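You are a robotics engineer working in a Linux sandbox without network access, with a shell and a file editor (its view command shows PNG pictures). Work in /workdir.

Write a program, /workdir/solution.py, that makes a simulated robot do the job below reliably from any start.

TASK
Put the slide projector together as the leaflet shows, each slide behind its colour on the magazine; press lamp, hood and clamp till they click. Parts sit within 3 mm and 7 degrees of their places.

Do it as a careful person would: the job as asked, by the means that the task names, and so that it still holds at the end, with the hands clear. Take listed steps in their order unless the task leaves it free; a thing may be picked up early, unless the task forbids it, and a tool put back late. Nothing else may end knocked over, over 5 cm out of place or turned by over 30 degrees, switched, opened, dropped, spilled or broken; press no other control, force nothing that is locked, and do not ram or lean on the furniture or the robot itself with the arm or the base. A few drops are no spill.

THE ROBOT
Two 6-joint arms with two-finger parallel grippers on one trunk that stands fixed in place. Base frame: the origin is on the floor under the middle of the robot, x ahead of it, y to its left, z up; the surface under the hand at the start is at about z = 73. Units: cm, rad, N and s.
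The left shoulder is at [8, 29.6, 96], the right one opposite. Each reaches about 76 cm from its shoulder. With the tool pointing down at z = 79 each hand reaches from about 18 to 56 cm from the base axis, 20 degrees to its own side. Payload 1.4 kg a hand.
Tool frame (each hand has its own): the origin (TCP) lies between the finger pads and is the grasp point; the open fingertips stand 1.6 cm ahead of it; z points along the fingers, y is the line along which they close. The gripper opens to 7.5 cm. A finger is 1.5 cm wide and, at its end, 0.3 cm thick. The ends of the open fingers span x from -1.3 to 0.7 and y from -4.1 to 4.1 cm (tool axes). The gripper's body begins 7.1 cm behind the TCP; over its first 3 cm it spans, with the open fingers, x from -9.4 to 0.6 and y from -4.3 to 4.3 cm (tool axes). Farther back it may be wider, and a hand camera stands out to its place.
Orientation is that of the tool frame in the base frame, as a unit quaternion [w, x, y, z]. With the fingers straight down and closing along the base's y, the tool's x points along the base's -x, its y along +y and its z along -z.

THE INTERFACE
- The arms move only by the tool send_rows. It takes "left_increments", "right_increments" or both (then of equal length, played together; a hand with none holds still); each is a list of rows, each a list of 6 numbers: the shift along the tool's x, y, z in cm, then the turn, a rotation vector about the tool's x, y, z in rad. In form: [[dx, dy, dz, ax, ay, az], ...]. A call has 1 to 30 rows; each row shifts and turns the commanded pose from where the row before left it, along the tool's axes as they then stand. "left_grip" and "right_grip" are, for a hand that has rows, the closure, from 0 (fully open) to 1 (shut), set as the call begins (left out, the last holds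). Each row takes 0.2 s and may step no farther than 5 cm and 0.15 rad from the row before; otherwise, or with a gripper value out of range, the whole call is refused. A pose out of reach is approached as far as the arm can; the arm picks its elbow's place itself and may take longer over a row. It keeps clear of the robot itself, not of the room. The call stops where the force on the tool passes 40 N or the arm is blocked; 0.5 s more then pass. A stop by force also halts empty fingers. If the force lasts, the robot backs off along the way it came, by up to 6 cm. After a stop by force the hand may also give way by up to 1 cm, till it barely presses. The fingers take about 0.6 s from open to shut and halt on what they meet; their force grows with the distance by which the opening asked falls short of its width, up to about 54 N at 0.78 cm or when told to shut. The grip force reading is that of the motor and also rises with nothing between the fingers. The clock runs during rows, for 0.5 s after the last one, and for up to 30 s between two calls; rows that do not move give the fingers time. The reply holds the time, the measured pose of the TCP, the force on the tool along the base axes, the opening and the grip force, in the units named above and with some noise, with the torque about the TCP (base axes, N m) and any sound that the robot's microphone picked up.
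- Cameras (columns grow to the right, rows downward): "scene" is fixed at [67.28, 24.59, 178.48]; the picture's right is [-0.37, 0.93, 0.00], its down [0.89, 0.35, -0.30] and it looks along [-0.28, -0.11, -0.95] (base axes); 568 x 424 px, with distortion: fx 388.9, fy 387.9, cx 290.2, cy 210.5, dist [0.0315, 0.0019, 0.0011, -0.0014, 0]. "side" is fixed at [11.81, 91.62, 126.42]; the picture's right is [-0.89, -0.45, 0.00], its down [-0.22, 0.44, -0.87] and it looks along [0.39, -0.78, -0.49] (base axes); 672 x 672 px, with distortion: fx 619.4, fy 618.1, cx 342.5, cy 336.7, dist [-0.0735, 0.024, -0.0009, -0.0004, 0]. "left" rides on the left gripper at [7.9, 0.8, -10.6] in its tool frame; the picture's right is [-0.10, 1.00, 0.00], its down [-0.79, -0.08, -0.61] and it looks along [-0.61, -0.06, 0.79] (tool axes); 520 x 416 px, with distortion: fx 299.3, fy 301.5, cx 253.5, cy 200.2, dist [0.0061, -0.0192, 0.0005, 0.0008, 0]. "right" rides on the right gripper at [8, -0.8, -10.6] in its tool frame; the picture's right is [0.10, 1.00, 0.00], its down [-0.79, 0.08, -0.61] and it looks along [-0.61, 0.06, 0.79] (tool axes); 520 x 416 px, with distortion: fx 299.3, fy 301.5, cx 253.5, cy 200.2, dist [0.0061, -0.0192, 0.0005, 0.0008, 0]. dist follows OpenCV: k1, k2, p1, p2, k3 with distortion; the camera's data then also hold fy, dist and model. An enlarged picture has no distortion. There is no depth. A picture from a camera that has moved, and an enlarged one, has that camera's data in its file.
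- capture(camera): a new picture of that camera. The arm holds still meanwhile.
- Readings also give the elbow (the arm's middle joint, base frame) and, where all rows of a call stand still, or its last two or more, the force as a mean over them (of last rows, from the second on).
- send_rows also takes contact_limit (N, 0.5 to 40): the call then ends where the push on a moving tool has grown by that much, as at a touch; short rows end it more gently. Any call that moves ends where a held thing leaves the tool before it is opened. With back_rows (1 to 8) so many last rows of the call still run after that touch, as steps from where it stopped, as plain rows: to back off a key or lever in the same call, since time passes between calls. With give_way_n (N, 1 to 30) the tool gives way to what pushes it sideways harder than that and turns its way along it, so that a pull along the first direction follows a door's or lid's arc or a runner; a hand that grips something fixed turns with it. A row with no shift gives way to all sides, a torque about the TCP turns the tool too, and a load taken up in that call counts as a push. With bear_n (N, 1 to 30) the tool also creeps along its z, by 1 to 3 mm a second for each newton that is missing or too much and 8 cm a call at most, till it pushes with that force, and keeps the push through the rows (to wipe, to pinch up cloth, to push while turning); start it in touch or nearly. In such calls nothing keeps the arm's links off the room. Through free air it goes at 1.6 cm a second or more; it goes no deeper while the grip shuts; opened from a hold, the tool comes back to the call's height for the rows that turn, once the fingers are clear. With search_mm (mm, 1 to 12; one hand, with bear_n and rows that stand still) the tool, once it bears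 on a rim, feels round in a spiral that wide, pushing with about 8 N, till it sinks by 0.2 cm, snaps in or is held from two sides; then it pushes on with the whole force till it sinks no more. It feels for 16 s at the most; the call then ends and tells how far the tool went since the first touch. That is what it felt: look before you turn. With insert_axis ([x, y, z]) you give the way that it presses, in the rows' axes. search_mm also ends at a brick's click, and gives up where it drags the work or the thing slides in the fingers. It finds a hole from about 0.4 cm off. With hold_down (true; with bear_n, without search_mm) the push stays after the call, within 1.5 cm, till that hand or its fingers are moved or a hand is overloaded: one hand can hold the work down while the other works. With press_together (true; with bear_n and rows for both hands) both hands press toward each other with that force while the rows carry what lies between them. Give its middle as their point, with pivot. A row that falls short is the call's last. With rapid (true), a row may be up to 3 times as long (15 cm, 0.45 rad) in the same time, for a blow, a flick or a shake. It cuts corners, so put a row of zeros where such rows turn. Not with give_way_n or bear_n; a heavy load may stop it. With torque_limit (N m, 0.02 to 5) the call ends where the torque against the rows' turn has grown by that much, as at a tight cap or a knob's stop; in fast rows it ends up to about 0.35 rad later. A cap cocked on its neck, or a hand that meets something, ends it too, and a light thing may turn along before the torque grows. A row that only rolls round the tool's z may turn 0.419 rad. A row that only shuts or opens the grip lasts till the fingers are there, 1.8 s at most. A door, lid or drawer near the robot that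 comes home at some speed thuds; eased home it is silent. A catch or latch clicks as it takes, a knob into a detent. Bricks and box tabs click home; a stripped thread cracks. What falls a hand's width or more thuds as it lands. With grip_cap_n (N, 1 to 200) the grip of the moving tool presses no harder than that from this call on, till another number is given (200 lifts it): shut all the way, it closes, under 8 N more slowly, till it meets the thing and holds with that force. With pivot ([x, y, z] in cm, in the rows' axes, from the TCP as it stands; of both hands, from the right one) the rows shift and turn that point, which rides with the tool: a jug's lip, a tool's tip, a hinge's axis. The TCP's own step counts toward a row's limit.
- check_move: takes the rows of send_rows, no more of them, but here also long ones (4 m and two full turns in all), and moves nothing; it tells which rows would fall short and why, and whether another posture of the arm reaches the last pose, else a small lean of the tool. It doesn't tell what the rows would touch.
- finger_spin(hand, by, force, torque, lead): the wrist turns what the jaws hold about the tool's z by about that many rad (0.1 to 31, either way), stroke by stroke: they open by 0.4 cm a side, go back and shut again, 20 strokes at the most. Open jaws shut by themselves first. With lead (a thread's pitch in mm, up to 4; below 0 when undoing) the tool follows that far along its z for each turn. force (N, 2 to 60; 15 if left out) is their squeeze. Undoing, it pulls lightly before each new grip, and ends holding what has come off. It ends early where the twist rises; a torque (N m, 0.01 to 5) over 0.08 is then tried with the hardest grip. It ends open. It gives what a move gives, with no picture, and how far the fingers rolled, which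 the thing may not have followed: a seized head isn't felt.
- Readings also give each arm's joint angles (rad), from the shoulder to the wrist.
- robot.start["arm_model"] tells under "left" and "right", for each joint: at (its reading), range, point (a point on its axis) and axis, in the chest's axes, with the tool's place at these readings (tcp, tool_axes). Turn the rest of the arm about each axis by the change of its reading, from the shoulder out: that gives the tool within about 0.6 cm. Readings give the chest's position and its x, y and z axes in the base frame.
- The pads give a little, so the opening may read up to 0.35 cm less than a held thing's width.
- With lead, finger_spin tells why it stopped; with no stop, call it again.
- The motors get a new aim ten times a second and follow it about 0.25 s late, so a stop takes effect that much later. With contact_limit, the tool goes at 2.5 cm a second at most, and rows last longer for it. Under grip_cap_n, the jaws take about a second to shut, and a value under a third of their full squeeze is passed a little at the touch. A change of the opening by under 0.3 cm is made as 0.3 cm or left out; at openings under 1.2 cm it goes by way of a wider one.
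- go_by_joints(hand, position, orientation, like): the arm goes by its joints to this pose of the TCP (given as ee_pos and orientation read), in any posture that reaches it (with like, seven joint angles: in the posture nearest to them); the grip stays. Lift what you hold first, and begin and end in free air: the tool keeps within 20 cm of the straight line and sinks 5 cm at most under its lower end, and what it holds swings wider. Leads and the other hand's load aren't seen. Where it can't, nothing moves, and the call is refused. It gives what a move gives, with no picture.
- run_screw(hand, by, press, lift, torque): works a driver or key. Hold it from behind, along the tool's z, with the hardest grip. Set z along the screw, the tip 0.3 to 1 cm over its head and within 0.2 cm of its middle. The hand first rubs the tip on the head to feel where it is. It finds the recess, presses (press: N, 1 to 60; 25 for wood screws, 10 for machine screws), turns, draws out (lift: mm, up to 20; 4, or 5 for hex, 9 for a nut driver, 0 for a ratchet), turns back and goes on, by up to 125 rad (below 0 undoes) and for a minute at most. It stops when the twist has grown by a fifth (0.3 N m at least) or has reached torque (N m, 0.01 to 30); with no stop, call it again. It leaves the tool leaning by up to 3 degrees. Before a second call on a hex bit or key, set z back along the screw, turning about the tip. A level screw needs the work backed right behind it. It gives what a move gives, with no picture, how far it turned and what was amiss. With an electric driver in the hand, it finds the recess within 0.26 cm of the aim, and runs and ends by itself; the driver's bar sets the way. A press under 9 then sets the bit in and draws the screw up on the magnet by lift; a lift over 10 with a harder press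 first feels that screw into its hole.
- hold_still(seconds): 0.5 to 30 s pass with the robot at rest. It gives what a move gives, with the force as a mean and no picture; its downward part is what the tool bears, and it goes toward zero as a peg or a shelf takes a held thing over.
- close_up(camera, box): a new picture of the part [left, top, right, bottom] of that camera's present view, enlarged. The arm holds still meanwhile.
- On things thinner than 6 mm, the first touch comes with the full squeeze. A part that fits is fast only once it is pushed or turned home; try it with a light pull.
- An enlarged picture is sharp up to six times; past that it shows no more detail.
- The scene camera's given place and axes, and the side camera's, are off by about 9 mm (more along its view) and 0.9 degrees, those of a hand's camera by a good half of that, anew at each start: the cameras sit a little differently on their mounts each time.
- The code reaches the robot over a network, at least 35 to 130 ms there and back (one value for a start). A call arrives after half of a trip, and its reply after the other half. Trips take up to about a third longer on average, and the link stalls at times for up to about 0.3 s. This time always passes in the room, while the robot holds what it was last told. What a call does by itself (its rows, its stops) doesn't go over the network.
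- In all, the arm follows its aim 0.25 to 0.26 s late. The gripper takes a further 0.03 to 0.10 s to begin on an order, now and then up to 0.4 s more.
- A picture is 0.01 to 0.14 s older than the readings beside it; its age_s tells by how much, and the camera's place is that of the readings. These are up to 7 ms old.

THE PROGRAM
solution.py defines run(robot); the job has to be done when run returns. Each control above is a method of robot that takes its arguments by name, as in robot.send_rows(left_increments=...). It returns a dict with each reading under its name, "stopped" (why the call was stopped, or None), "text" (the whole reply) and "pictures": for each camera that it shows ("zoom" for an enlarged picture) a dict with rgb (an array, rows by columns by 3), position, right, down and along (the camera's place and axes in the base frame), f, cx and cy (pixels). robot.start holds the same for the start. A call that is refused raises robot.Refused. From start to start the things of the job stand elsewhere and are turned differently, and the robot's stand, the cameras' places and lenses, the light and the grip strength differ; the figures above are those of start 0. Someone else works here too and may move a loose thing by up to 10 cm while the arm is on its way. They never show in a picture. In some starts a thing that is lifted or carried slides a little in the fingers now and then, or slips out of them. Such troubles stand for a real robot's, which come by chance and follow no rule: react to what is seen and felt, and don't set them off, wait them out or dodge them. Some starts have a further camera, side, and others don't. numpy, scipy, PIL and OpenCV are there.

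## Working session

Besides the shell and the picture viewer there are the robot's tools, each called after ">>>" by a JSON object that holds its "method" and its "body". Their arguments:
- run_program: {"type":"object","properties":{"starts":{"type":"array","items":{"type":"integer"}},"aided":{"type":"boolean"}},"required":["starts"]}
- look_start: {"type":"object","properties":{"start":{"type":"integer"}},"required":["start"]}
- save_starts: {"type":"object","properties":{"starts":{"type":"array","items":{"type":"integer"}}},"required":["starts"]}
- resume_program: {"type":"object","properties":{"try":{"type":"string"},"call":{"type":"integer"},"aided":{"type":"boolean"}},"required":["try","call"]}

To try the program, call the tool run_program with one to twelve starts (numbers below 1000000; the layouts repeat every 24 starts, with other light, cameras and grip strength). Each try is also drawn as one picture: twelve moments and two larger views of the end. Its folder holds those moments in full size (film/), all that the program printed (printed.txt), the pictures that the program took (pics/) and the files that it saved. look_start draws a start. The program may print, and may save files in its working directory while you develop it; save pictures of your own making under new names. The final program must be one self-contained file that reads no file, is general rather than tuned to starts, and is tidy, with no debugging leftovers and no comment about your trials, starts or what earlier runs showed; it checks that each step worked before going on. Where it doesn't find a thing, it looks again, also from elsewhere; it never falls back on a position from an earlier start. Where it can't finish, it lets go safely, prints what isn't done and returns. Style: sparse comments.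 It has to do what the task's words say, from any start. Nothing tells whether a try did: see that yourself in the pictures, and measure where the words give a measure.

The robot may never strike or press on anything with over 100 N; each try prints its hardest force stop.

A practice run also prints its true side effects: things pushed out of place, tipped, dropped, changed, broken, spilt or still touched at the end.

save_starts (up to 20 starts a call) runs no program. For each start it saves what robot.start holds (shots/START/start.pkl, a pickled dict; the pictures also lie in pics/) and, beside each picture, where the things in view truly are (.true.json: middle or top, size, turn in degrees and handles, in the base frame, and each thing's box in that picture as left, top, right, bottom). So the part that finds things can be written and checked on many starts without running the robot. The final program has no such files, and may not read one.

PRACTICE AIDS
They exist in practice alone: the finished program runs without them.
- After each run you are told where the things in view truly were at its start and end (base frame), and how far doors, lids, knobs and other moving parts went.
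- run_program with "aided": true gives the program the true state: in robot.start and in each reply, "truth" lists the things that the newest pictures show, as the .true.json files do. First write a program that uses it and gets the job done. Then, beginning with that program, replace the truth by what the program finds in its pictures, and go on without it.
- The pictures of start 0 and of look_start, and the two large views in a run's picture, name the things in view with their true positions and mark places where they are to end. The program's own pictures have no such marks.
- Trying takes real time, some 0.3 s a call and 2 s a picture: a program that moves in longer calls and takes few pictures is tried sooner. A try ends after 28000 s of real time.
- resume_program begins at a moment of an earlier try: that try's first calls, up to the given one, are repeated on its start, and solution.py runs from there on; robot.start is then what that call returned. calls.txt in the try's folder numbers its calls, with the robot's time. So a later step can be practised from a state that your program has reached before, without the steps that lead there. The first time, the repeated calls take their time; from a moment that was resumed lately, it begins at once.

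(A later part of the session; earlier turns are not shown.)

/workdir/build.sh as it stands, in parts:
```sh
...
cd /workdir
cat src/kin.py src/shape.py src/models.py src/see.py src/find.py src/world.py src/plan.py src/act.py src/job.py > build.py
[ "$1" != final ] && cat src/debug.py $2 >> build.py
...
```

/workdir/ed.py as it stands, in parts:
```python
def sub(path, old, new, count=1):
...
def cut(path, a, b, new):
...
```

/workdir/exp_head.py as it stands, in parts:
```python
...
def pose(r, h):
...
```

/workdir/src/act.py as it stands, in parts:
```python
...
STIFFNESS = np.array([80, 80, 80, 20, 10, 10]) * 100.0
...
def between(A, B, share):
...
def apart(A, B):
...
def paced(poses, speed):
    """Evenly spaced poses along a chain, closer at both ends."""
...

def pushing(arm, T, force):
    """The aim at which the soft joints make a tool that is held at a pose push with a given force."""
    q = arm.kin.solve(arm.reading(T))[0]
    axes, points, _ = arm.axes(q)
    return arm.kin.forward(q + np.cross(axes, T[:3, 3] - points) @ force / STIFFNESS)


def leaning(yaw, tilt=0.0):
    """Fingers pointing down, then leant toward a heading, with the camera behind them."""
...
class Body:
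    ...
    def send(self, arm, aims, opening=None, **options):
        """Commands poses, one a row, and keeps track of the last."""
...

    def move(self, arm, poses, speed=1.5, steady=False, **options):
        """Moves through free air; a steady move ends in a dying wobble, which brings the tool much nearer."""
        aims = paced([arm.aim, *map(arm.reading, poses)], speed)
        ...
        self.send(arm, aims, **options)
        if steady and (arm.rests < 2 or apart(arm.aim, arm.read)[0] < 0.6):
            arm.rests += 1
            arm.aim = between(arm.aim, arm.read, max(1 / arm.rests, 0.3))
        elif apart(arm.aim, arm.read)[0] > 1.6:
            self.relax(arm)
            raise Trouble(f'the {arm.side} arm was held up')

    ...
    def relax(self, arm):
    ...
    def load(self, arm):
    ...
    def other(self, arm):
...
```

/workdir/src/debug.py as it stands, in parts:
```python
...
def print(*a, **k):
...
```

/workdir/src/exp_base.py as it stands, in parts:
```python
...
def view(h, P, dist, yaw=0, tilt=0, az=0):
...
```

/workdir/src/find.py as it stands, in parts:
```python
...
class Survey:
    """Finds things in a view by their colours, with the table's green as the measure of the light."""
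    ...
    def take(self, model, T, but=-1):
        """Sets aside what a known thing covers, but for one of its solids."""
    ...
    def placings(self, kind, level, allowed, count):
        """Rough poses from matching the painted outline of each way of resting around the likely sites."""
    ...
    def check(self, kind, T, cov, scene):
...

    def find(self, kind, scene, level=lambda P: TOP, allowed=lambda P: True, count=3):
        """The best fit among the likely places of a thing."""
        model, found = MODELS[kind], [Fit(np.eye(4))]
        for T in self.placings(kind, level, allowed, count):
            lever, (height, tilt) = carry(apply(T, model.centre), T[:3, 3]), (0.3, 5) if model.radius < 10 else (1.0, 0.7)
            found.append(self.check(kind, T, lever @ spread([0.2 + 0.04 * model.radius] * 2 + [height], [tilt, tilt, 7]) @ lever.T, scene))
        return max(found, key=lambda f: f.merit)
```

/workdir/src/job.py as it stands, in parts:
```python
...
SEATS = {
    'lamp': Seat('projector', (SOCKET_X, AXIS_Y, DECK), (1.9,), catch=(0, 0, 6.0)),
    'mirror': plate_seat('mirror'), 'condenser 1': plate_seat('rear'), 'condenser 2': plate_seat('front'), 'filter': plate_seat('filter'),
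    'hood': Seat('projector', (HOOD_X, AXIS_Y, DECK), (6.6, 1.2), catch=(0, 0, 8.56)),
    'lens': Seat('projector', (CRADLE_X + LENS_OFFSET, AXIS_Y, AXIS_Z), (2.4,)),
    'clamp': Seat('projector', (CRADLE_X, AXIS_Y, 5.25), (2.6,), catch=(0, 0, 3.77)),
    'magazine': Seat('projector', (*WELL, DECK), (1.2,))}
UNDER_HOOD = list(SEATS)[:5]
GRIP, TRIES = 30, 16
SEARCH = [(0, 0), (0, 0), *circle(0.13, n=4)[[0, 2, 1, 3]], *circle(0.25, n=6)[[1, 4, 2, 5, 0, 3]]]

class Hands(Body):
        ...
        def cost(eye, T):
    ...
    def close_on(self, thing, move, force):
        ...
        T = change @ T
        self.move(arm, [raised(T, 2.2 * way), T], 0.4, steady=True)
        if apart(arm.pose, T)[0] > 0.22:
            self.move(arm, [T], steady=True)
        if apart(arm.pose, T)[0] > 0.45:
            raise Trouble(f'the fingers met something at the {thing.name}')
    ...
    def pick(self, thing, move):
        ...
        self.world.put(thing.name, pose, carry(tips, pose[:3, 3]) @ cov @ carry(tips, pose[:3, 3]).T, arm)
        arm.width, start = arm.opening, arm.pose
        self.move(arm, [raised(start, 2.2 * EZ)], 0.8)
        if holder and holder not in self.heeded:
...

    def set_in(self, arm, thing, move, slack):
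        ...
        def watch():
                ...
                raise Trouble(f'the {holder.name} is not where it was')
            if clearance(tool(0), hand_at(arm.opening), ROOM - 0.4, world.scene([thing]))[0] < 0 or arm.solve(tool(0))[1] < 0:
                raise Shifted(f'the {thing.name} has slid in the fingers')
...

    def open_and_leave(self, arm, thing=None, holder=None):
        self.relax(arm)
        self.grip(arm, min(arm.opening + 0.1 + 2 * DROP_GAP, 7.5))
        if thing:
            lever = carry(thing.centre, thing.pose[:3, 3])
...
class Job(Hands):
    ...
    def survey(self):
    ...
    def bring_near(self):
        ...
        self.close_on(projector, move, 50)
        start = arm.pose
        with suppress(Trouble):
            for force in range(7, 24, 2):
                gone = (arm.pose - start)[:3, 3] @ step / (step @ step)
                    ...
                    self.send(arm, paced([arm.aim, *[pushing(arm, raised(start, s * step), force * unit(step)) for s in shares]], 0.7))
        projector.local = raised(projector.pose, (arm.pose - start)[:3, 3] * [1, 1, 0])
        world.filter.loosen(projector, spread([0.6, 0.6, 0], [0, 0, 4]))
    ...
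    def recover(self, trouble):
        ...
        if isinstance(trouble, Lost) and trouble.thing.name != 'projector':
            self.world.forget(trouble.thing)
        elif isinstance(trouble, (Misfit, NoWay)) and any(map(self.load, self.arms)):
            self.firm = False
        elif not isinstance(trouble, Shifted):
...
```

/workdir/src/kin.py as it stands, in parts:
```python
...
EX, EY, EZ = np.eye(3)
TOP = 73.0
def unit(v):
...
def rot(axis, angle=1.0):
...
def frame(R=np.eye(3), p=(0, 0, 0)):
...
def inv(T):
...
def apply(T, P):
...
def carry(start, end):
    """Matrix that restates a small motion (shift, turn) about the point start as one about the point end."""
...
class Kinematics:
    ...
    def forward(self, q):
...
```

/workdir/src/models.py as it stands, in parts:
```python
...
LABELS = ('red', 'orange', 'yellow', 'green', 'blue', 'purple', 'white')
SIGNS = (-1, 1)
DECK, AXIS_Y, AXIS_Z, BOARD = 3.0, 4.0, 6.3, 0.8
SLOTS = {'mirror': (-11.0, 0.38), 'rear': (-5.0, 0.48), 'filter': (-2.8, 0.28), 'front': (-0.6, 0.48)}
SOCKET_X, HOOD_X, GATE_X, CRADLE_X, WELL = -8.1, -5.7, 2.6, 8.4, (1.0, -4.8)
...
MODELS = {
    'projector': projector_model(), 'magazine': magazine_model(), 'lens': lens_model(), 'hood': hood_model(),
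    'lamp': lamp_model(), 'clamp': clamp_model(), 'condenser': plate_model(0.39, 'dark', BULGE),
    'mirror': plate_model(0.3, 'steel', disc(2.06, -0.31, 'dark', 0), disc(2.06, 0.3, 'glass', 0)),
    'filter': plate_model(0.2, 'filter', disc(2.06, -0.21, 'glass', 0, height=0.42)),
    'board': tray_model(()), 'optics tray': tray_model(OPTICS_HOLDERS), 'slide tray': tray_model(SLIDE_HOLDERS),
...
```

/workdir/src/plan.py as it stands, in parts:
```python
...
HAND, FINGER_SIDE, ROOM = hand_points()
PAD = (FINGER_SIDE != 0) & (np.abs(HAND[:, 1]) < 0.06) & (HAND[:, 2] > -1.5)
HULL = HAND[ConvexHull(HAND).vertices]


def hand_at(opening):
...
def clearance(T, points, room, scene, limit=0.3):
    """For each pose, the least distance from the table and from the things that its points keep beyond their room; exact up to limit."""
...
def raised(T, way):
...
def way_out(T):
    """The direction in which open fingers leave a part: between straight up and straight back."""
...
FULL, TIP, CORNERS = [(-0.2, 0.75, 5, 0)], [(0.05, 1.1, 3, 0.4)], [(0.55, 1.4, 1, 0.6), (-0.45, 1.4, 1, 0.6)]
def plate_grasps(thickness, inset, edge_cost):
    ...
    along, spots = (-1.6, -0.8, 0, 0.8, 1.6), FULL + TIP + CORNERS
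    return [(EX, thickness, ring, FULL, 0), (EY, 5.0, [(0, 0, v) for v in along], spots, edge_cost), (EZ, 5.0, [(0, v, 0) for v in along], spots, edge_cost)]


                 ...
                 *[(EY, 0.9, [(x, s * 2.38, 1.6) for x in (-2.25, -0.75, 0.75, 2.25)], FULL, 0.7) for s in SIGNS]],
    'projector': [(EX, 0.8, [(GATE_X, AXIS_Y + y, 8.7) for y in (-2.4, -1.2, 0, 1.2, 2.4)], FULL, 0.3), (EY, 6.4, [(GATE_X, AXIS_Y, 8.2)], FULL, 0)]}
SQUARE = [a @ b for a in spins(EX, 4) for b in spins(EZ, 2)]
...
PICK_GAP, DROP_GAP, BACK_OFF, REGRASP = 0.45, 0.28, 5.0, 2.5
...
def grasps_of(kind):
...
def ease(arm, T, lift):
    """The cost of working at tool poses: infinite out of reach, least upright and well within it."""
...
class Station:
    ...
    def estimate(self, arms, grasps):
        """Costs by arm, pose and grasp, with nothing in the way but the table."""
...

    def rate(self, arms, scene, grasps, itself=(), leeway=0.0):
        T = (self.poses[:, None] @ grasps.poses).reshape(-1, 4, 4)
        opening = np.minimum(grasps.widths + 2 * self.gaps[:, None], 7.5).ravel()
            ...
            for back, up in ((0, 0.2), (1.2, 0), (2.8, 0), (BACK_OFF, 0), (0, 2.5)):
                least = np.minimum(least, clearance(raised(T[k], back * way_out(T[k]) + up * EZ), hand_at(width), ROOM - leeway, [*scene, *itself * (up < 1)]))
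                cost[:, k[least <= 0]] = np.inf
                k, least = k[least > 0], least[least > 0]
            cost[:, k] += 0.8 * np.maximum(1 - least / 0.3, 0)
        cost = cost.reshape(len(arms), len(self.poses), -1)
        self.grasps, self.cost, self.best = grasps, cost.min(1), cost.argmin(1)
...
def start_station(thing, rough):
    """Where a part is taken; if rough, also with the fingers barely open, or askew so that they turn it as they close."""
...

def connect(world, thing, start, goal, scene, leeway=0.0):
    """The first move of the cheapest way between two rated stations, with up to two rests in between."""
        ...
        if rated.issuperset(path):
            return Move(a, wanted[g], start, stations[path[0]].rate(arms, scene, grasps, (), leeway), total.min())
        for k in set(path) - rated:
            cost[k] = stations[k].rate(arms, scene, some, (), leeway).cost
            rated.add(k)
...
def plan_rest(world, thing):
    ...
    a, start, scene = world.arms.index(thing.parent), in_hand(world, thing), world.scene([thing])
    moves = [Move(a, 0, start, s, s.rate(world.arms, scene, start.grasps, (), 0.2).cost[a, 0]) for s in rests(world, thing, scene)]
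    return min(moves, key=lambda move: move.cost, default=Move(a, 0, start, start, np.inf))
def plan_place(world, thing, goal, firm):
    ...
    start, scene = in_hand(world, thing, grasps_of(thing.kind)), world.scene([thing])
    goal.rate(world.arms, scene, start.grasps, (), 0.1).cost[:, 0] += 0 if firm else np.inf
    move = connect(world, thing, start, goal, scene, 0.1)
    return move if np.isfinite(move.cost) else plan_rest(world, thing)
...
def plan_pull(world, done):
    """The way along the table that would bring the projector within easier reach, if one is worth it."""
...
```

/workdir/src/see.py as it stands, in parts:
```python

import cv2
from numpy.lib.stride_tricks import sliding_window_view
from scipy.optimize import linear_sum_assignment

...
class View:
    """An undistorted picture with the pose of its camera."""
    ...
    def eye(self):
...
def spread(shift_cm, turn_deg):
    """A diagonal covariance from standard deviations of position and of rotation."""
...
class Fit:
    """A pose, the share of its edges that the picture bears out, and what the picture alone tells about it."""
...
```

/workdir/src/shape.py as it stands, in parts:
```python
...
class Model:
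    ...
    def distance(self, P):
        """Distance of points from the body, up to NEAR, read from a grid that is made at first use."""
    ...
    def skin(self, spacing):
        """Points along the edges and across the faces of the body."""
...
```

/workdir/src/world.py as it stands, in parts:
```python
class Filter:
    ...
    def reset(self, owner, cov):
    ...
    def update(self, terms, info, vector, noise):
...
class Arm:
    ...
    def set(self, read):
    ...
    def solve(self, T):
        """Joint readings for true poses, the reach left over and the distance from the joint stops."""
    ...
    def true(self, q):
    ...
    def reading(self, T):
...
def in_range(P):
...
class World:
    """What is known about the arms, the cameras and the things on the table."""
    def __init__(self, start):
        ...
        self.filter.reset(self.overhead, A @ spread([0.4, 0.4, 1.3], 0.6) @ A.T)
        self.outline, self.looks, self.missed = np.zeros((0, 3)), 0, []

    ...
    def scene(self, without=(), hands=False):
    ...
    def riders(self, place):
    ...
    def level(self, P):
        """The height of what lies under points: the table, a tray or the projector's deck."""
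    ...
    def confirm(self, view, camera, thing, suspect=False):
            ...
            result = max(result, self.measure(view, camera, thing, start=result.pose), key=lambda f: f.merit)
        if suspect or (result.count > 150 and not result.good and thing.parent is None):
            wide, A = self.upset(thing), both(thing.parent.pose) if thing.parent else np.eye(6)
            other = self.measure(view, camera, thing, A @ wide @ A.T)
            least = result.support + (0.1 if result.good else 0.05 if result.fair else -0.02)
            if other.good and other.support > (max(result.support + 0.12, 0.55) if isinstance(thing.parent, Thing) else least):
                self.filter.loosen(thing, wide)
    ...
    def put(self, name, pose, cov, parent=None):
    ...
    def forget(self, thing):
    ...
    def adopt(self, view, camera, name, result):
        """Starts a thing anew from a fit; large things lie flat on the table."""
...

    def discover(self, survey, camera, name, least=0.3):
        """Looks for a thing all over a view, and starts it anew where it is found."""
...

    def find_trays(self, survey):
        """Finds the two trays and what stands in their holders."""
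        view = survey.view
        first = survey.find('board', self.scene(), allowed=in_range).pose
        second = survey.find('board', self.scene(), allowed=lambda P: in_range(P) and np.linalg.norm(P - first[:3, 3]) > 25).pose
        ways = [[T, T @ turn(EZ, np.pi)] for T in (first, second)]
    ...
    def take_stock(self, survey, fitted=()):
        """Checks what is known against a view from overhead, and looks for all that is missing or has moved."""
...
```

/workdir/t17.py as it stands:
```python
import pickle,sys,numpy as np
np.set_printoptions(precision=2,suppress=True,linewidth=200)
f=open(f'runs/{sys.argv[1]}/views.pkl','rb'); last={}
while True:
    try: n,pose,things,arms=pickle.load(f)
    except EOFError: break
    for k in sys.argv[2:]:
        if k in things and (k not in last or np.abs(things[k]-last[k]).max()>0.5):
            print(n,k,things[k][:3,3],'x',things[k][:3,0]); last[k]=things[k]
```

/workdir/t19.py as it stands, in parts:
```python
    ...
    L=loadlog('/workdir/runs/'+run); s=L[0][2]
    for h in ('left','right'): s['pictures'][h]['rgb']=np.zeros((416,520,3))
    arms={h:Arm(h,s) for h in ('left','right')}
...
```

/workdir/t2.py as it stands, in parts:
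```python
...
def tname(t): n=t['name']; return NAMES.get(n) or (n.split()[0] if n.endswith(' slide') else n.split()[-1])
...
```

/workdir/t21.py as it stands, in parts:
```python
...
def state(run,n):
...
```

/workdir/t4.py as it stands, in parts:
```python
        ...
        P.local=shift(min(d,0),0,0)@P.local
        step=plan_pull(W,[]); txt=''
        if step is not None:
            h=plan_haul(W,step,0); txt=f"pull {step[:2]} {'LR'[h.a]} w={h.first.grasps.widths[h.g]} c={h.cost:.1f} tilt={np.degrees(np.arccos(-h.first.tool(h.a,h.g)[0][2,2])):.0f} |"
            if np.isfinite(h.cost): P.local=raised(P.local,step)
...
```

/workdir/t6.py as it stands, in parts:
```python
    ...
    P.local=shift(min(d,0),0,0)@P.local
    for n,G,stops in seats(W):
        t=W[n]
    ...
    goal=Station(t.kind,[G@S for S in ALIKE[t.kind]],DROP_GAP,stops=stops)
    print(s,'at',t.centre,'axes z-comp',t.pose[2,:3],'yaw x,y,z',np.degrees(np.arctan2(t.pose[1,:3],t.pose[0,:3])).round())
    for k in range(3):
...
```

View /workdir/v/a.png

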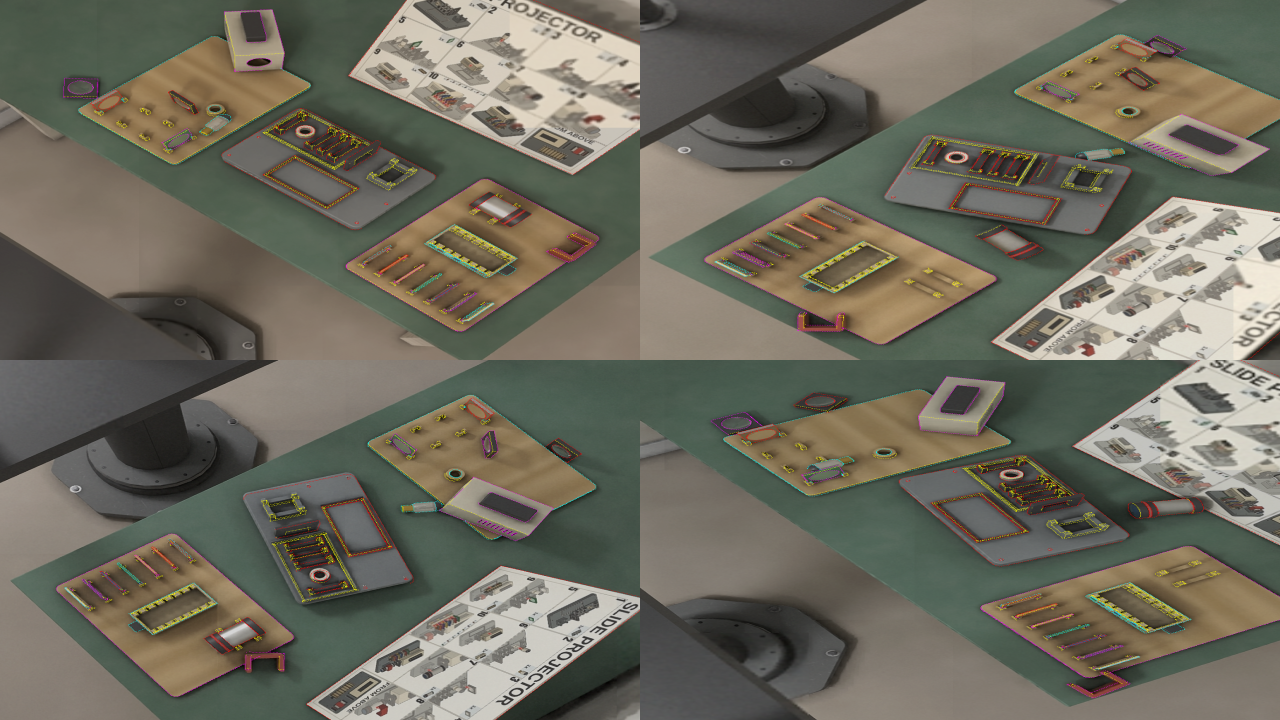

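```bash
cd /workdir && cat ed.py
python - <<'E'
import sys; sys.path.insert(0,'/workdir')
from ed import *
A='src/act.py'; J='src/job.py'; P='src/plan.py'; W='src/world.py'; F='src/find.py'; M='src/models.py'
sub(A,'''def pushing(arm, T, force):
    """The aim at which the soft joints make a tool that is held at a pose push with a given force."""
    q = arm.kin.solve(arm.reading(T))[0]
    axes, points, _ = arm.axes(q)
    return arm.kin.forward(q + np.cross(axes, T[:3, 3] - points) @ force / STIFFNESS)
''','''def bent(arm, reading, force):
    """Where a force on the tool takes the soft joints."""
    q = arm.kin.solve(reading)[0]
    axes, points, _ = arm.axes(q)
    return arm.kin.forward(q + np.cross(axes, reading[:3, 3] - points) @ force / STIFFNESS)


def pushing(arm, T, force):
    """The aim that makes a tool which is held at a pose push with a given force."""
    return bent(arm, arm.reading(T), force)
''')
sub(A,'''    def move(self, arm, poses, speed=1.5, steady=False, **options):
        """Moves through free air; a steady move ends in a dying wobble, which brings the tool much nearer."""''',
'''    def move(self, arm, poses, speed=1.5, steady=False, lag=3.0, **options):
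        """Moves through free air; a steady move ends in a dying wobble, and learns how far the tool rests off its aim, up to lag."""''')
sub(A,'''        if steady and (arm.rests < 2 or apart(arm.aim, arm.read)[0] < 0.6):
            arm.rests += 1
            arm.aim = between(arm.aim, arm.read, max(1 / arm.rests, 0.3))
        elif apart(arm.aim, arm.read)[0] > 1.6:
            self.relax(arm)
''','''        off = apart(arm.aim, arm.read)[0]
        if steady and off < lag:
            arm.rests = 1 + arm.rests * (off < 0.6)
            arm.aim = between(arm.aim, arm.read, max(1 / arm.rests, 0.3))
        elif off > 2.0:
            self.relax(arm)
            arm.aim, arm.rests = arm.read, 0
''')
sub(J,'''        self.move(arm, [raised(T, 2.2 * way), T], 0.4, steady=True)
        if apart(arm.pose, T)[0] > 0.22:
            self.move(arm, [T], steady=True)
''','''        self.move(arm, [raised(T, 2.2 * way), T], 0.4, steady=True, lag=0.6)
        if apart(arm.pose, T)[0] > 0.22:
            self.move(arm, [T], steady=True, lag=0.6)
''')
sub(J,'''        arm.width, start = arm.opening, arm.pose
''','''        arm.width, arm.aim, start = arm.opening, bent(arm, arm.aim, -WEIGHTS.get(thing.kind, 0) * EZ), arm.pose
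''')
sub(J,'''    def open_and_leave(self, arm, thing=None, holder=None):
        self.relax(arm)
''','''    def open_and_leave(self, arm, thing=None, holder=None):
        arm.aim = bent(arm, arm.aim, WEIGHTS.get(thing and thing.kind, 0) * EZ)
        self.relax(arm)
''')
sub(J,"UNDER_HOOD = list(SEATS)[:5]\n","UNDER_HOOD = list(SEATS)[:5]\nWEIGHTS = {'hood': 1.3, 'lens': 1.0, 'magazine': 0.5, 'lamp': 0.3}\n")
sub(J,"ROOM - 0.4, world.scene([thing]))[0] < 0","0.3 * ROOM - 0.3, world.scene([thing]))[0] < 0")
# plates in holders are never refitted farther off
sub(M,"SIGNS = (-1, 1)\n","PLATES = ('mirror', 'filter', 'condenser', *LABELS)\nSIGNS = (-1, 1)\n")
sub(W,'''        if suspect or (result.count > 150 and not result.good and thing.parent is None):
''','''        among_likes = thing.kind in PLATES and isinstance(thing.parent, Thing)
        if (suspect and not among_likes) or (result.count > 150 and not result.good and thing.parent is None):
''')
sub(W,"            if other.good and other.support > (max(result.support + 0.12, 0.55) if isinstance(thing.parent, Thing) else least):",
"            if isinstance(thing.parent, Thing):\n                least = max(result.support + 0.12, 0.55) if other.count > 100 else 1\n            if other.good and other.support > least:")
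# rooms
sub(P,"    def rate(self, arms, scene, grasps, itself=(), leeway=0.0):\n","    def rate(self, arms, scene, grasps, itself=(), room=ROOM):\n")
sub(P,"hand_at(width), ROOM - leeway, [*scene","hand_at(width), room, [*scene")
sub(P,"            cost[:, k] += 0.8 * np.maximum(1 - least / 0.3, 0)\n","            cost[:, k] += 0.8 * np.maximum(1 - np.minimum(least, clearance(raised(T[k], 0.2 * EZ), hand_at(width), room + SWAY, scene)) / 0.3, 0)\n")
sub(P,"def connect(world, thing, start, goal, scene, leeway=0.0):","def connect(world, thing, start, goal, scene, room=ROOM):")
sub(P,"grasps, (), leeway), total.min())","grasps, (), room), total.min())")
sub(P,"some, (), leeway).cost","some, (), room).cost")
sub(P,"start.grasps, (), 0.2).cost[a, 0])","start.grasps, (), TIGHT - 0.1).cost[a, 0])")
sub(P,"start.grasps, (), 0.1).cost[:, 0]","start.grasps, (), TIGHT).cost[:, 0]")
sub(P,"connect(world, thing, start, goal, scene, 0.1)","connect(world, thing, start, goal, scene, TIGHT)")
sub(P,"HULL = HAND[ConvexHull(HAND).vertices]\n","HULL = HAND[ConvexHull(HAND).vertices]\nTIGHT, SWAY = 0.5 * ROOM - 0.05, 0.02 * np.maximum(-HAND[:, 2], 0)\n")
E
grep -n "leeway" src/*.py
```

```text
def sub(path, old, new, count=1):
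    s=open(path).read()
    assert old in s, (path, old[:60])
    open(path,'w').write(s.replace(old,new) if count==0 else s.replace(old,new,count))
def cut(path, a, b, new):
    s=open(path).read(); i=s.index(a); j=s.index(b,i) if b else len(s)
    open(path,'w').write(s[:i]+new+s[j:])
```

```bash
cd /workdir && python - <<'E'
import sys; sys.path.insert(0,'/workdir')
from ed import *
A='src/act.py'; J='src/job.py'; P='src/plan.py'; W='src/world.py'; F='src/find.py'; M='src/models.py'
cut(J,"        start = arm.pose\n        with suppress(Trouble):\n            for force in range(7, 24, 2):","        projector.local = raised(","""        start, force = arm.pose, 10.0
        with suppress(Trouble):
            self.send(arm, paced([arm.aim, *[pushing(arm, raised(start, s * step), force * unit(step)) for s in np.linspace(0, 1, 6)]], 0.7))
            while (rest := (step - (arm.pose - start)[:3, 3]) @ unit(step)) > 0.8 and force < 32 and -arm.force @ unit(step) < 22:
                force += np.clip(2.5 * rest, 1.5, 5)
                self.send(arm, paced([arm.aim, pushing(arm, raised(start, step), force * unit(step))], 0.7))
""")
sub(P,"FULL, 0.3), (EY, 6.4, [(GATE_X, AXIS_Y, 8.2)], FULL, 0)]}","FULL, 0),\n                  (EY, 6.4, [(GATE_X, AXIS_Y, 6.2)], FULL, 1.5), (EY, 6.4, [(GATE_X, AXIS_Y, 8.2)], FULL, 2.0)]}")
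# discovery
cut(F,"    def find(self, kind, scene,","\n\nimport cv2" if False else None,'''    def find(self, kind, scene, level=lambda P: TOP, allowed=lambda P: True, count=3):
        """Fits at the likely places of a thing, the best first."""
        model, found = MODELS[kind], [Fit(np.eye(4))]
        for T in self.placings(kind, level, allowed, count):
            lever, (height, tilt) = carry(apply(T, model.centre), T[:3, 3]), (0.3, 5) if model.radius < 10 else (1.0, 0.7)
            found.append(self.check(kind, T, lever @ spread([0.2 + 0.04 * model.radius] * 2 + [height], [tilt, tilt, 7]) @ lever.T, scene))
        return sorted(found, key=lambda f: -f.merit)
''')
sub(W,"allowed=in_range).pose","allowed=in_range)[0].pose")
sub(W,"> 25).pose","> 25)[0].pose")
cut(W,"    def discover(self,","    def find_trays(",'''    def oddness(self, name, T):
        """How much speaks against a pose: another thing is there, it was not there before, or it is on the dark projector."""
        model = MODELS[name.rstrip(' 12')]
        centre, core = apply(T, model.centre), apply(T, 0.3 * model.centre + 0.7 * model.skin(0.8))
        others = [t for t in self.things.values() if t.name != name and model.radius < 10]
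        shared = max([(t.model.distance(apply(inv(t.pose), core + 0.6 * EZ * (t.model.radius > 10))) < 0.12).mean() for t in others], default=0)
        refuted = sum(n == name and np.linalg.norm(P - centre) < 1.5 for n, P in self.refuted)
        return (shared > 0.35) + 0.15 * (refuted + (name != 'projector' and self.on_deck(centre)))

    def on_deck(self, P):
        return self.level(P) > TOP + BOARD

    def discover(self, survey, camera, name, least=0.3):
        """Looks for a thing all over a view, and starts it anew where it is found."""
        kind, thing = name.rstrip(' 12'), self.things.get(name)
        scene = self.scene([thing, *self.riders(thing)] if thing else [], True)
        if MODELS[kind].radius > 10:
            found = survey.find(kind, scene, allowed=in_range, count=2)
        else:
            over_deck = lambda P: self.on_deck(P + (survey.view.eye - P) * (DECK + 1) / (survey.view.eye[2] - TOP))
            found = survey.find(kind, scene, self.level, lambda P: in_range(P) and not over_deck(P), 4)
            found += survey.find(kind, scene, lambda P: TOP + DECK, over_deck, 2)
        merit, result = max(((f.merit - self.oddness(name, f.pose), f) for f in found), key=lambda pair: pair[0])
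        if merit > least:
            thing = self.adopt(survey.view, camera, name, result)
            survey.take(thing.model, thing.pose)
        return merit > least

''')
sub(W,"self.outline, self.looks, self.missed = np.zeros((0, 3)), 0, []","self.outline, self.looks, self.missed, self.refuted = np.zeros((0, 3)), 0, [], []")
sub(J,"            self.world.forget(trouble.thing)\n","            self.world.forget(trouble.thing)\n            self.world.refuted.append((trouble.thing.name, trouble.thing.centre))\n")
E
cat t2.py | head -40; python -c "
import json;d=json.load(open('/workdir/shots/11/pics/000_scene.true.json'));print(str(d)[:700])"; ls shots/11 shots/11/pics
```

```text
from lib import *
import time
NAMES={'slide projector':'projector','slide magazine':'magazine','lamp mirror':'mirror','heat filter':'filter'}
def tname(t): n=t['name']; return NAMES.get(n) or (n.split()[0] if n.endswith(' slide') else n.split()[-1])
CEN={'projector':[0,0,4.8],'magazine':[.76,0,1.3],'lamp':[0,0,3],'hood':[0,0,4.3]}
if __name__=='__main__':
  cams,trays=pickle.load(open('cams.pkl','rb'))
  for s in map(int,sys.argv[1:]):
    t=time.time(); v=mosaic(s); S=Survey(v); W=World(startof(s)); assert np.allclose(W.overhead.pose,v.pose,atol=.02); RES={}; oa=W.adopt; W.adopt=lambda v,c,n,r:(RES.update({n:r}),oa(v,c,n,r))[1]; W.take_stock(S); F=W.things; t=time.time()-t
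    for n,f in F.items(): r=RES.get(n,Fit(0,1)); f.merit,f.support,f.colour=r.merit,r.support,r.colour
    C=cams[s]@inv(v.pose); assert np.allclose(v.pose,W.overhead.pose); line=''; tr=truth(s)
    for n,f in F.items():
        if n=='leaflet': continue
        if n in('clamp',) or 'tray' in n: 
            if 'tray' in n:
                d=np.abs(difference(C@f.pose,trays['left' if 'opt' in n else 'right'][s])).max()
                if d<.8: continue
                line+=' BAD'
            line+=f' {n[:4]} {f.merit:.2f}'; continue
        c=apply(C@f.pose,CEN.get(n,[0,0,0])); d=min(np.linalg.norm(c-x['centre']) for x in tr if tname(x)==f.kind)
        if d>.9 or f.merit<.45: line+=f' {n}[{d:.1f}] {f.support:.2f}/{f.colour:.2f}'
    miss=[n for n in ['projector','leaflet','slide tray','optics tray','mirror','filter','hood','magazine','lens','clamp','lamp','condenser 1','condenser 2',*LABELS] if n not in F]
    print(s,line,'MISS' if miss else '',*miss,f'{t:.0f}s')
    sc=[(f.model,f.pose) for n,f in F.items()]
    im=draw(v,sc,[],s=1,gamma=.85,spacing=2); uv=v.project(np.array([f.pose[:3,3] for n,f in F.items()])); lo=np.maximum(uv.min(0)-110,0).astype(int); hi=(uv.max(0)+110).astype(int)
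    cv2.imwrite(f'v/det{s}.png',im[lo[1]:hi[1],lo[0]:hi[0]])
    pickle.dump(({n:C@f.pose for n,f in F.items()},apply(C,v.on_level(S.outline,TOP))),open(f'v/det{s}.pkl','wb'))
{'time_s': 0.0, 'things': [{'name': 'slide projector', 'centre': [51.0, 4.7, 77.8], 'size': [27.0, 17.6, 9.6], 'yaw': 174.0, 'tilt': 0, 'foot_top_z': [73.0, 82.6], 'box': [289, 201, 361, 311]}, {'name': 'lamp mirror', 'centre': [38.7, 38.9, 76.3], 'size': [0.6, 5.0, 5.0], 'yaw': -92.0, 'tilt': 0, 'foot_top_z': [73.8, 78.8], 'box': [450, 184, 462, 207]}, {'name': 'condenser', 'centre': [48.3, 32.3, 76.3], 'size': [1.5, 5.0, 5.0], 'yaw': -74.0, 'tilt': 0, 'foot_top_z': [73.8, 78.8], 'box': [427, 224, 444, 246]}, {'name': 'heat filter', 'centre': [38.3, 23.9, 76.3], 'size': [0.4, 5.0, 5.0], 'yaw': -92.0, 'tilt': 0, 'foot_top_z': [73.8, 78.8], 'box': [393, 186, 401, 209]}, {'name': 'condenser', 
shots/11:
pics
start.pkl

shots/11/pics:
000_left.json
000_left.png
000_left.true.json
000_right.json
000_right.png
000_right.true.json
000_scene.json
000_scene.png
000_scene.true.json
000_side.json
000_side.png
000_side.true.json
```

```bash
cd /workdir && cat > t22.py <<'E'
# first survey of runs against the truth; NAME=... N=... re-finds a thing in a later survey
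from t21 import *
import time,json,re
from t2 import tname,CEN
def stocks(run): return sorted(int(re.findall(r'stock(\d+)',p)[0]) for p in glob.glob(f'runs/{run}/stock*.jpg'))
def stockview(run,n,pose):
    f,c=pickle.load(open(f'runs/{run}/stock{n}.pkl','rb')); return View(dict(rgb=cv2.imread(f'runs/{run}/stock{n}.jpg')[:,:,::-1].copy(),f=f,cx=c[0],cy=c[1]),pose)
def world(run):
    with open(f'runs/{run}/log.pkl','rb') as f: s=pickle.load(f)[2]
    for h in ('left','right'): s['pictures'][h]['rgb']=np.zeros((416,520,3))
    W=World(s)
    for arm,side in zip(W.arms,(1,-1)): arm.set(frame(leaning(1.3*side,.25),[14,60*side,101]))
    return W
def truth_of(run): return json.load(open(f'shots/{int(run.split("start")[1])%24}/pics/000_scene.true.json'))['things']
if __name__=='__main__':
  for run in sys.argv[1:]:
    W=world(run); t=time.time(); RES={}; oa=W.adopt; W.adopt=lambda v,c,n,r:(RES.update({n:r}),oa(v,c,n,r))[1]
    if 'NAME' in os.environ:
        n=stocks(run)[int(os.environ.get('N',1))]; _,pose,things,_=state(run,n); W.overhead.local=pose; W.filter.reset(W.overhead,spread(.05,.05))
        for k,T in things.items():
            if k!=os.environ['NAME']: W.put(k,T,spread(.1,1))
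        W.take_stock(Survey(stockview(run,n,pose)),list(things))
        print(run,n,[(k,W[k].centre.round(1),round(r.merit,2)) for k,r in RES.items()],f'{time.time()-t:.0f}s'); continue
    v=stockview(run,stocks(run)[0],W.overhead.pose); W.take_stock(Survey(v)); tr=truth_of(run)
    pairs=[(n,c,min((x['centre'] for x in tr if tname(x)==f.kind),key=lambda P:np.linalg.norm(c-P))) for n,f in W.things.items() if any(tname(x)==f.kind for x in tr) for c in [apply(f.pose,CEN.get(n,[0,0,0]))]]
    A,B=np.array([p[1] for p in pairs]),np.array([p[2] for p in pairs]); ok=np.linalg.norm(A-B,axis=1)<5
    R=Rot.align_vectors(B[ok]-B[ok].mean(0),A[ok]-A[ok].mean(0))[0].as_matrix(); d=np.linalg.norm((A-A[ok].mean(0))@R.T+B[ok].mean(0)-B,axis=1)
    miss=[n for n in ['projector','leaflet','slide tray','optics tray',*SEATS,*LABELS] if n not in W.things]
    print(run,*[f'{n}[{e:.1f}]' for (n,_,_),e in zip(pairs,d) if e>.8],*[f'{n}:{r.merit:.2f}' for n,r in RES.items() if r.merit<.55],'TWIN' if len({tuple(p[2]) for p in pairs})<len(pairs) else '','MISS' if miss else '',*miss,f'{time.time()-t:.0f}s',flush=True)
E
export OMP_NUM_THREADS=1 OPENBLAS_NUM_THREADS=1; python t22.py 022_start{48,49,50,52,53,54} & python t22.py 022_start{55,56,57,58,59,60}; wait; NAME='condenser 2' python t22.py 022_start{54,58,59}
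```

```text
022_start55   9s
022_start48   10s
022_start56   7s
022_start49 condenser 2:0.55   7s
022_start57   5s
022_start50   6s
022_start58 condenser 2:0.51   7s
022_start52   7s
022_start59   7s
022_start53   6s
022_start60   7s
022_start54   6s
022_start54 50 [('condenser 2', array([53.8, 48.6, 74. ]), np.float64(0.56))] 3s
022_start58 50 [('condenser 2', array([41.1, 50.4, 75.5]), np.float64(0.78))] 1s
022_start59 251 [('condenser 2', array([48.3, 32. , 76.3]), np.float64(0.72))] 1s
```

```bash
cd /workdir && cat all24.sh; bash all24.sh t4.py 2>&1 | cut -c1-170
```

```text
export OMP_NUM_THREADS=1 OPENBLAS_NUM_THREADS=1
python $1 $(seq 0 11) > v/o1.txt 2>&1 & python $1 $(seq 12 23) > v/o2.txt 2>&1; wait; cat v/o1.txt v/o2.txt
0 x=40 pull [-11.  -2.] L w=0.8 c=0.2 tilt=15 |  lamp*5.4 clam*3.8 8s
1 x=40 pull [-9. -4.] L w=0.8 c=0.2 tilt=15 |  hood~3.2 clam*7.6 4s
2 x=47   lamp*3.7 3s
3 x=42 pull [-8.  0.] L w=0.8 c=0.2 tilt=15 |  lamp*4.3 clam*8.8 5s
4 x=46 pull [-8. -2.] L w=0.8 c=0.4 tilt=30 |  lamp*4.4 hood3.5 clam*~11.7 5s
5 x=48 pull [-11.  -4.] L w=0.8 c=0.7 tilt=38 |  lamp*4.8 hood*~13.6 lens~3.2 clam*5.8 4s
6 x=50 pull [-5. -6.] R w=0.8 c=0.4 tilt=30 |  lamp*4.8 cond*4.2 clam*7.0 5s
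7 x=51 pull [-5.  4.] R w=0.8 c=0.9 tilt=46 |  lens*6.8 clam*10.7 5s
8 x=47   hood*3.8 2s
9 x=42 pull [-7. -6.] L w=0.8 c=0.2 tilt=8 |  clam*5.4 3s
10 x=43 pull [-8. -6.] L w=0.8 c=0.3 tilt=15 |  lamp*5.4 cond*4.5 clam*5.7 5s
11 x=44 pull [-7.  2.] L w=0.8 c=0.3 tilt=22 |  lamp*4.5 clam*5.8 4s
12 x=46   lamp*5.2 lens*4.1 7s
13 x=51 pull [-4. -2.] L w=0.8 c=0.4 tilt=30 |  lamp*4.8 lens*4.7 CLAM: 10s
14 x=49 pull [-5. -6.] R w=0.8 c=1.3 tilt=53 |  hood*4.4 lens*5.8 clam*10.5 4s
15 x=45   lamp*4.1 3s
16 x=46 pull [-4.  0.] R w=0.8 c=0.3 tilt=22 |  lamp*4.8 hood~7.3 3s
17 x=43 pull [-10.  -2.] L w=0.8 c=0.4 tilt=30 |  lamp*3.9 3s
18 x=43 pull [-11.  -2.] L w=0.8 c=0.3 tilt=22 |  cond*5.3 hood~6.7 lens*8.1 clam*8.2 7s
19 x=48   lamp*6.1 hood*4.0 clam*5.2 4s
20 x=51 pull [-4. -4.] R w=0.8 c=0.3 tilt=15 |  lamp*4.6 MIRR: cond*3.8 clam*8.5 11s
21 x=44 pull [-7.  0.] R w=0.8 c=0.4 tilt=30 |  lamp*5.8 hood~4.9 clam*9.1 4s
22 x=51 pull [-12.  -4.] L w=0.8 c=1.2 tilt=53 |  lamp*5.4 cond3.2 cond3.2 hood3.5 LENS:s 2s
23 x=49 pull [-6.  4.] L w=0.8 c=0.3 tilt=23 |  hood~5.7 lens4.8 clam*11.2 maga*3.8 6s
```

```bash
cd /workdir && export OMP_NUM_THREADS=1 OPENBLAS_NUM_THREADS=1; python - <<'E'
s=open('t6.py').read()
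a=s.index("    X=float"); b=s.index("    for n,G,stops in seats")
s=s[:a]+"    step=plan_pull(W,[])\n    if step is not None: P.local=raised(P.local,step)\n"+s[b:]
s=s.replace("    print(s,'at'","    print('proj',P.pose[:3,3],np.degrees(np.arctan2(P.pose[1,0],P.pose[0,0])).round())\n    print(s,'at'")
open('t6.py','w').write(s)
E
python t6.py lens 5 22; python t6.py clamp 13 4 7 14 23; python t6.py mirror 20; python - <<'E'
import json
for s in (5,22):
    print([ (t['name'],t['centre'],t['yaw'],t['tilt']) for t in json.load(open(f'/workdir/shots/{s}/pics/000_scene.true.json'))['things'] if 'lens' in t['name'] or 'hood' in t['name'] or 'projector' in t['name']])
E
```

```text
proj [48.312  3.196 72.989] -89.0
5 at [ 67.871 -17.666  76.124] axes z-comp [ 0.004 -0.004  1.   ] yaw x,y,z [-91.  -1.  50.]
   start n [  0 116] goal n [ 26 124] R w=4.3 cost=3.2 (1.8+1.2+0.2) tilts 25>10 [52.408 -5.726 79.31 ] [0.001 0.003 1.   ]
proj [50.517 -1.567 72.94 ] -97.0
22 at [77.726 -7.497 75.226] axes z-comp [0.033 0.023 0.999] yaw x,y,z [ 160. -110.   15.]
   start n [0 0] goal n [ 20 120] L w=3.82 cost=inf (inf+0.1+inf) tilts 17>15 [ 53.304 -10.957  79.296] [0.004 0.005 1.   ]
   spots [[59, 34], [55, 46], [49, 48], [53, 52], [45, 52], [49, 56], [45, 60], [63, 38], [47, 8], [47, -12], [55, -36], [63, -12], [63, -6], [45, 16], [63, 0], [51, 16]]
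proj [50.842 -1.436 73.189] 24.0
13 at [ 60.343 -39.324  74.459] axes z-comp [-0.987  0.037 -0.156] yaw x,y,z [118.  41. -49.]
   start n [  0 116] goal n [66  0] L w=5.38 cost=inf (inf+0.1+inf) tilts 9>90 [56.914  5.624 78.425] [-0.001 -0.001  1.   ]
   spots [[41, 12], [53, 46], [47, 48], [41, 48], [51, 52], [47, 14], [45, 54], [39, 54], [53, -14], [59, -12], [39, -14], [39, 6], [53, 14], [59, 16], [63, 12], [59, 46]]
proj [46.048  4.642 72.892] -88.0
4 at [ 59.717 -28.259  75.412] axes z-comp [ 0.06  -0.065 -0.996] yaw x,y,z [ -10. -100.   38.]
   start n [  0 191] goal n [ 70 378] R w=5.38 cost=11.7 (3.7+0.1+0.6) tilts 56>38 [ 62.057 -29.632  75.03 ] [-1.  0.  0.]
   start n [  0 161] goal n [ 70 378] R w=0.64 cost=4.7 (0.2+1.1+0.1) tilts 30>30 [ 64.444 -29.212  75.03 ] [-1.  0.  0.]
   start n [ 0 71] goal n [ 70 378] R w=5.38 cost=0.8 (0.3+0.1+0.4) tilts 45>45 [50.264 -3.667 78.12 ] [-0.005  0.004  1.   ]
proj [50.741  8.231 72.918] -29.0
7 at [ 69.392 -30.562  73.661] axes z-comp [-0.985  0.034  0.171] yaw x,y,z [ 83. 162.  71.]
   start n [0 3] goal n [18 24] R w=0.64 cost=10.7 (0.8+1.5+0.7) tilts 37>38 [46.444 -7.212 74.23 ] [-1.  0.  0.]
   start n [111 276] goal n [18 24] L w=5.38 cost=3.7 (0.3+0.1+0.3) tilts 45>45 [45. -6. 73.] [0. 0. 1.]
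   start n [159 182] goal n [18 24] L w=5.38 cost=0.4 (0.1+0.1+0.1) tilts 30>30 [60.029  7.597 78.157] [-0.007  0.012  1.   ]
proj [49.18  -5.315 73.162] -4.0
14 at [ 65.016 -40.795  74.018] axes z-comp [-0.999  0.026  0.042] yaw x,y,z [118. 176.  86.]
   start n [0 6] goal n [14 58] R w=0.64 cost=10.5 (0.5+1.5+0.2) tilts 29>30 [ 63.943 -37.632  75.03 ] [-1.  0.  0.]
   start n [ 0 57] goal n [14 58] R w=5.38 cost=5.6 (1.0+0.1+0.5) tilts 45>45 [ 57.  -36.   73.8] [0. 0. 1.]
   start n [  0 137] goal n [14 58] R w=5.38 cost=1.3 (0.3+0.1+0.8) tilts 30>30 [57.861 -1.971 78.414] [-0.001  0.003  1.   ]
proj [49.01  15.298 73.06 ] -172.0
23 at [ 69.627 -27.79   74.08 ] axes z-comp [-0.975  0.221  0.011] yaw x,y,z [129. 132.  42.]
   start n [ 0 18] goal n [350 232] R w=0.7 cost=11.2 (0.8+1.5+1.1) tilts 54>53 [37.556 -1.212 74.23 ] [-1.  0.  0.]
   start n [273 144] goal n [350 232] L w=5.38 cost=3.5 (0.0+0.0+0.0) tilts 8>7 [40.771  0.645 74.23 ] [-1.  0.  0.]
   start n [201 157] goal n [350 232] L w=5.38 cost=0.9 (0.1+0.1+0.7) tilts 30>60 [41.258 10.191 78.346] [0.003 0.002 1.   ]
proj [50.626 -4.204 73.119] 161.0
20 at [43.986 37.569 76.222] axes z-comp [0.005 0.003 1.   ] yaw x,y,z [-90.  -0. 125.]
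   start n [369   0] goal n [  8 156] L w=0.6 cost=inf (inf+0.1+inf) tilts 90>90 [ 59.745 -11.487  79.482] [-0.005  0.003  1.   ]
   spots [[43, 48], [49, 48], [43, 54], [49, 54], [43, 60], [55, 52], [49, 60], [41, 66], [43, 14], [49, 14], [41, -14], [53, 10], [59, 10], [55, 16], [63, 6], [63, 14]]
[('slide projector', [59.3, 7.2, 77.8], -89.0, 0), ('projection lens', [67.8, -17.7, 76.3], -91.0, 1), ('projector lamp', [56.0, 26.9, 74.9], 98.0, 90), ('lamp hood', [76.1, 38.3, 78.0], -128.0, 6)]
[('slide projector', [62.5, 2.4, 77.8], -97.0, 0), ('projection lens', [77.8, -7.6, 75.2], 159.0, 13), ('projector lamp', [51.6, 25.5, 74.9], 91.0, 90), ('lamp hood', [74.2, 30.6, 78.1], 42.0, 0)]
```

```bash
cd /workdir && export OMP_NUM_THREADS=1 OPENBLAS_NUM_THREADS=1; cat > t23.py <<'E'
from t4 import *
W=world_of(22); arm=W.arms[1]; k=arm.kin; print(k.base,k.r0,k.l1,k.l2,k.l3,k.wrist)
P=np.array([74.2,-6.3,75.2]); d=unit((P-k.base)*[1,1,0]); yaw=np.arctan2(d[1],d[0]); print('need',(P-k.base)@d,(W['lens'].centre-k.base)@d)
for roll in (0,90):
  for tilt in (30,45,55,65,72,80):
    rs=np.arange(50,80,.25); T=np.array([frame(leaning(yaw,np.radians(tilt))@rot(EZ,np.radians(roll)),[*(k.base+r*d)[:2],75.5]) for r in rs]); q,sp,fr=arm.solve(T)
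    e=ease(arm,T,3)
    print(roll,tilt,'reach',rs[(sp>0.1)&(fr>0.02)].max(),'ease',rs[np.isfinite(e)].max(initial=0),'low',(apply(T[0],HULL)[:,2].min()-TOP).round(1))
W=world_of(5); t=W['lens']; g=grasps_of('lens'); sc=W.scene([t])
st=start_station(t,False); e=st.estimate(W.arms,g); print('reachable',np.isfinite(e).sum((1,2)))
T=(st.poses[:,None]@g.poses)[np.isfinite(e[1])]; w=np.broadcast_to(g.widths,e[1].shape)[np.isfinite(e[1])]
for width in np.unique(w):
    c=clearance(raised(T[w==width],.2*EZ),hand_at(width+.9),ROOM,sc); j=c.argmax(); B=T[w==width][j]; print(width,len(c),np.sort(c)[::-1][:5],np.degrees(np.arccos(-B[2,2])),(inv(t.pose)@B)[:3,3])
st.rate(W.arms,sc,g,[(t.model,t.pose)]); print(np.isfinite(st.cost).sum(1),st.cost.min())
E
python t23.py
```

```text
[  6. -30.  96.] 2.0002363074478153 26.40019315046866 25.220081275717295 7.3999999999999915 [ -4.4     0.007 -16.628]
need 72.20062326600788 75.13850848033597
0 30 reach 61.5 ease 61.25 low 0.8
0 45 reach 67.25 ease 66.75 low 0.9
0 55 reach 70.5 ease 70.0 low 1.0
0 65 reach 73.0 ease 72.5 low -1.6
0 72 reach 74.0 ease 73.75 low -3.5
0 80 reach 75.0 ease 74.5 low -5.4
90 30 reach 65.25 ease 64.75 low 1.0
90 45 reach 70.0 ease 69.75 low 1.2
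90 55 reach 72.5 ease 72.0 low 1.4
90 65 reach 74.0 ease 73.5 low 1.6
90 72 reach 74.5 ease 74.0 low 0.6
90 80 reach 74.25 ease 73.75 low -0.5
reachable [   0 1912]
3.82 736 [-0.106 -0.106 -0.106 -0.106 -0.106] 53.69135398198262 [-0.972 -0.474  0.394]
4.3 768 [0.3 0.3 0.3 0.3 0.3] 37.02455310550225 [ 3.025 -0.521  0.895]
4.36 408 [0.3 0.3 0.3 0.3 0.3] 30.000999509562345 [ 2.75  -0.553  0.951]
[0 0] inf
```

```bash
cd /workdir && export OMP_NUM_THREADS=1 OPENBLAS_NUM_THREADS=1; cat > t23.py <<'E'
from t4 import *
W=world_of(5); t=W['lens']; g=grasps_of('lens'); sc=W.scene([t])
st=start_station(t,False); e=st.estimate(W.arms,g)
T=(st.poses[:,None]@g.poses)[np.isfinite(e[1])]; w=np.broadcast_to(g.widths,e[1].shape)[np.isfinite(e[1])]
for width in np.unique(w)[1:]:
    B=T[w==width]
    for back, up in ((0, 0.2), (1.2, 0), (2.8, 0), (BACK_OFF, 0), (0, 2.5)):
        Q=raised(B, back * way_out(B) + up * EZ); a=clearance(Q,hand_at(width+.9),ROOM,sc); b=clearance(Q,hand_at(width+.9),ROOM,[(t.model,t.pose)])
        print(width,back,up,(a>0).sum(),(b>0).sum(),np.sort(b)[::-1][:3], {n:int((clearance(Q,hand_at(width+.9),ROOM,[(x.model,x.pose)])<=0).sum()) for n,x in W.things.items() if n in('slide tray','magazine','leaflet')}); B=B[(a>0)&((b>0)|(up>1))]
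        if not len(B): break
E
python t23.py
```

```text
4.3 0 0.2 50 272 [0.244 0.244 0.233] {'slide tray': 712, 'leaflet': 138, 'magazine': 538}
4.36 0 0.2 32 0 [-0.13 -0.13 -0.13] {'slide tray': 374, 'leaflet': 72, 'magazine': 290}
```

```bash
cd /workdir && export OMP_NUM_THREADS=1 OPENBLAS_NUM_THREADS=1; cat >> t23.py <<'E'
for width in np.unique(w)[1:]:
    B=T[w==width]; H=hand_at(width+.9); Q=raised(B,.2*EZ); a=clearance(Q,H,ROOM,sc)
    for P in Q[a>0][::12]:
        L=apply(inv(t.pose)@P,H); d=t.model.distance(L)-ROOM; print(width,d.min().round(2),H[d.argmin()],L[d.argmin()],clearance(P,H,ROOM,[(t.model,t.pose)]),(inv(t.pose)@P)[:3,2:].T.ravel())
E
python t23.py | tail -8
```

```text
4.3 -0.13 [ 0.7  -2.9   1.55] [ 2.739 -2.001 -2.128] [-0.13] [ 0.259  0.486 -0.835  3.014 -0.339  0.781]
4.3 -0.13 [ 0.7  -2.6   1.55] [ 2.698 -2.066 -1.42 ] [-0.13] [-0.131  0.499 -0.857  3.594 -0.546  1.137]
4.3 -0.13 [ 0.7  -2.9   1.55] [ 2.698 -1.982 -1.948] [-0.13] [-0.131  0.64  -0.757  3.594 -0.701  1.028]
4.3 -0.13 [-0.731 -2.6    1.17 ] [2.69  2.08  1.793] [-0.13] [-0.5    0.436 -0.748  3.908 -0.493  1.045]
4.3 -0.13 [ 0.7   -2.972  1.17 ] [ 2.766 -2.171 -1.836] [-0.13] [ 0.131  0.64  -0.757  3.307 -0.709  1.038]
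4.36 -0.13 [ 0.05 -2.93  1.55] [ 2.557 -2.117 -1.988] [-0.13] [ 0.131  0.499 -0.857  2.405 -0.362  0.82 ]
4.36 -0.13 [-0.438 -2.63   0.79 ] [2.725 1.981 2.023] [-0.13] [-0.866  0.252 -0.432  3.629 -0.299  0.713]
4.36 -0.13 [ 0.05 -2.63  1.55] [ 2.584 -2.055 -1.499] [-0.13] [-0.259  0.486 -0.835  3.034 -0.529  1.107]
```

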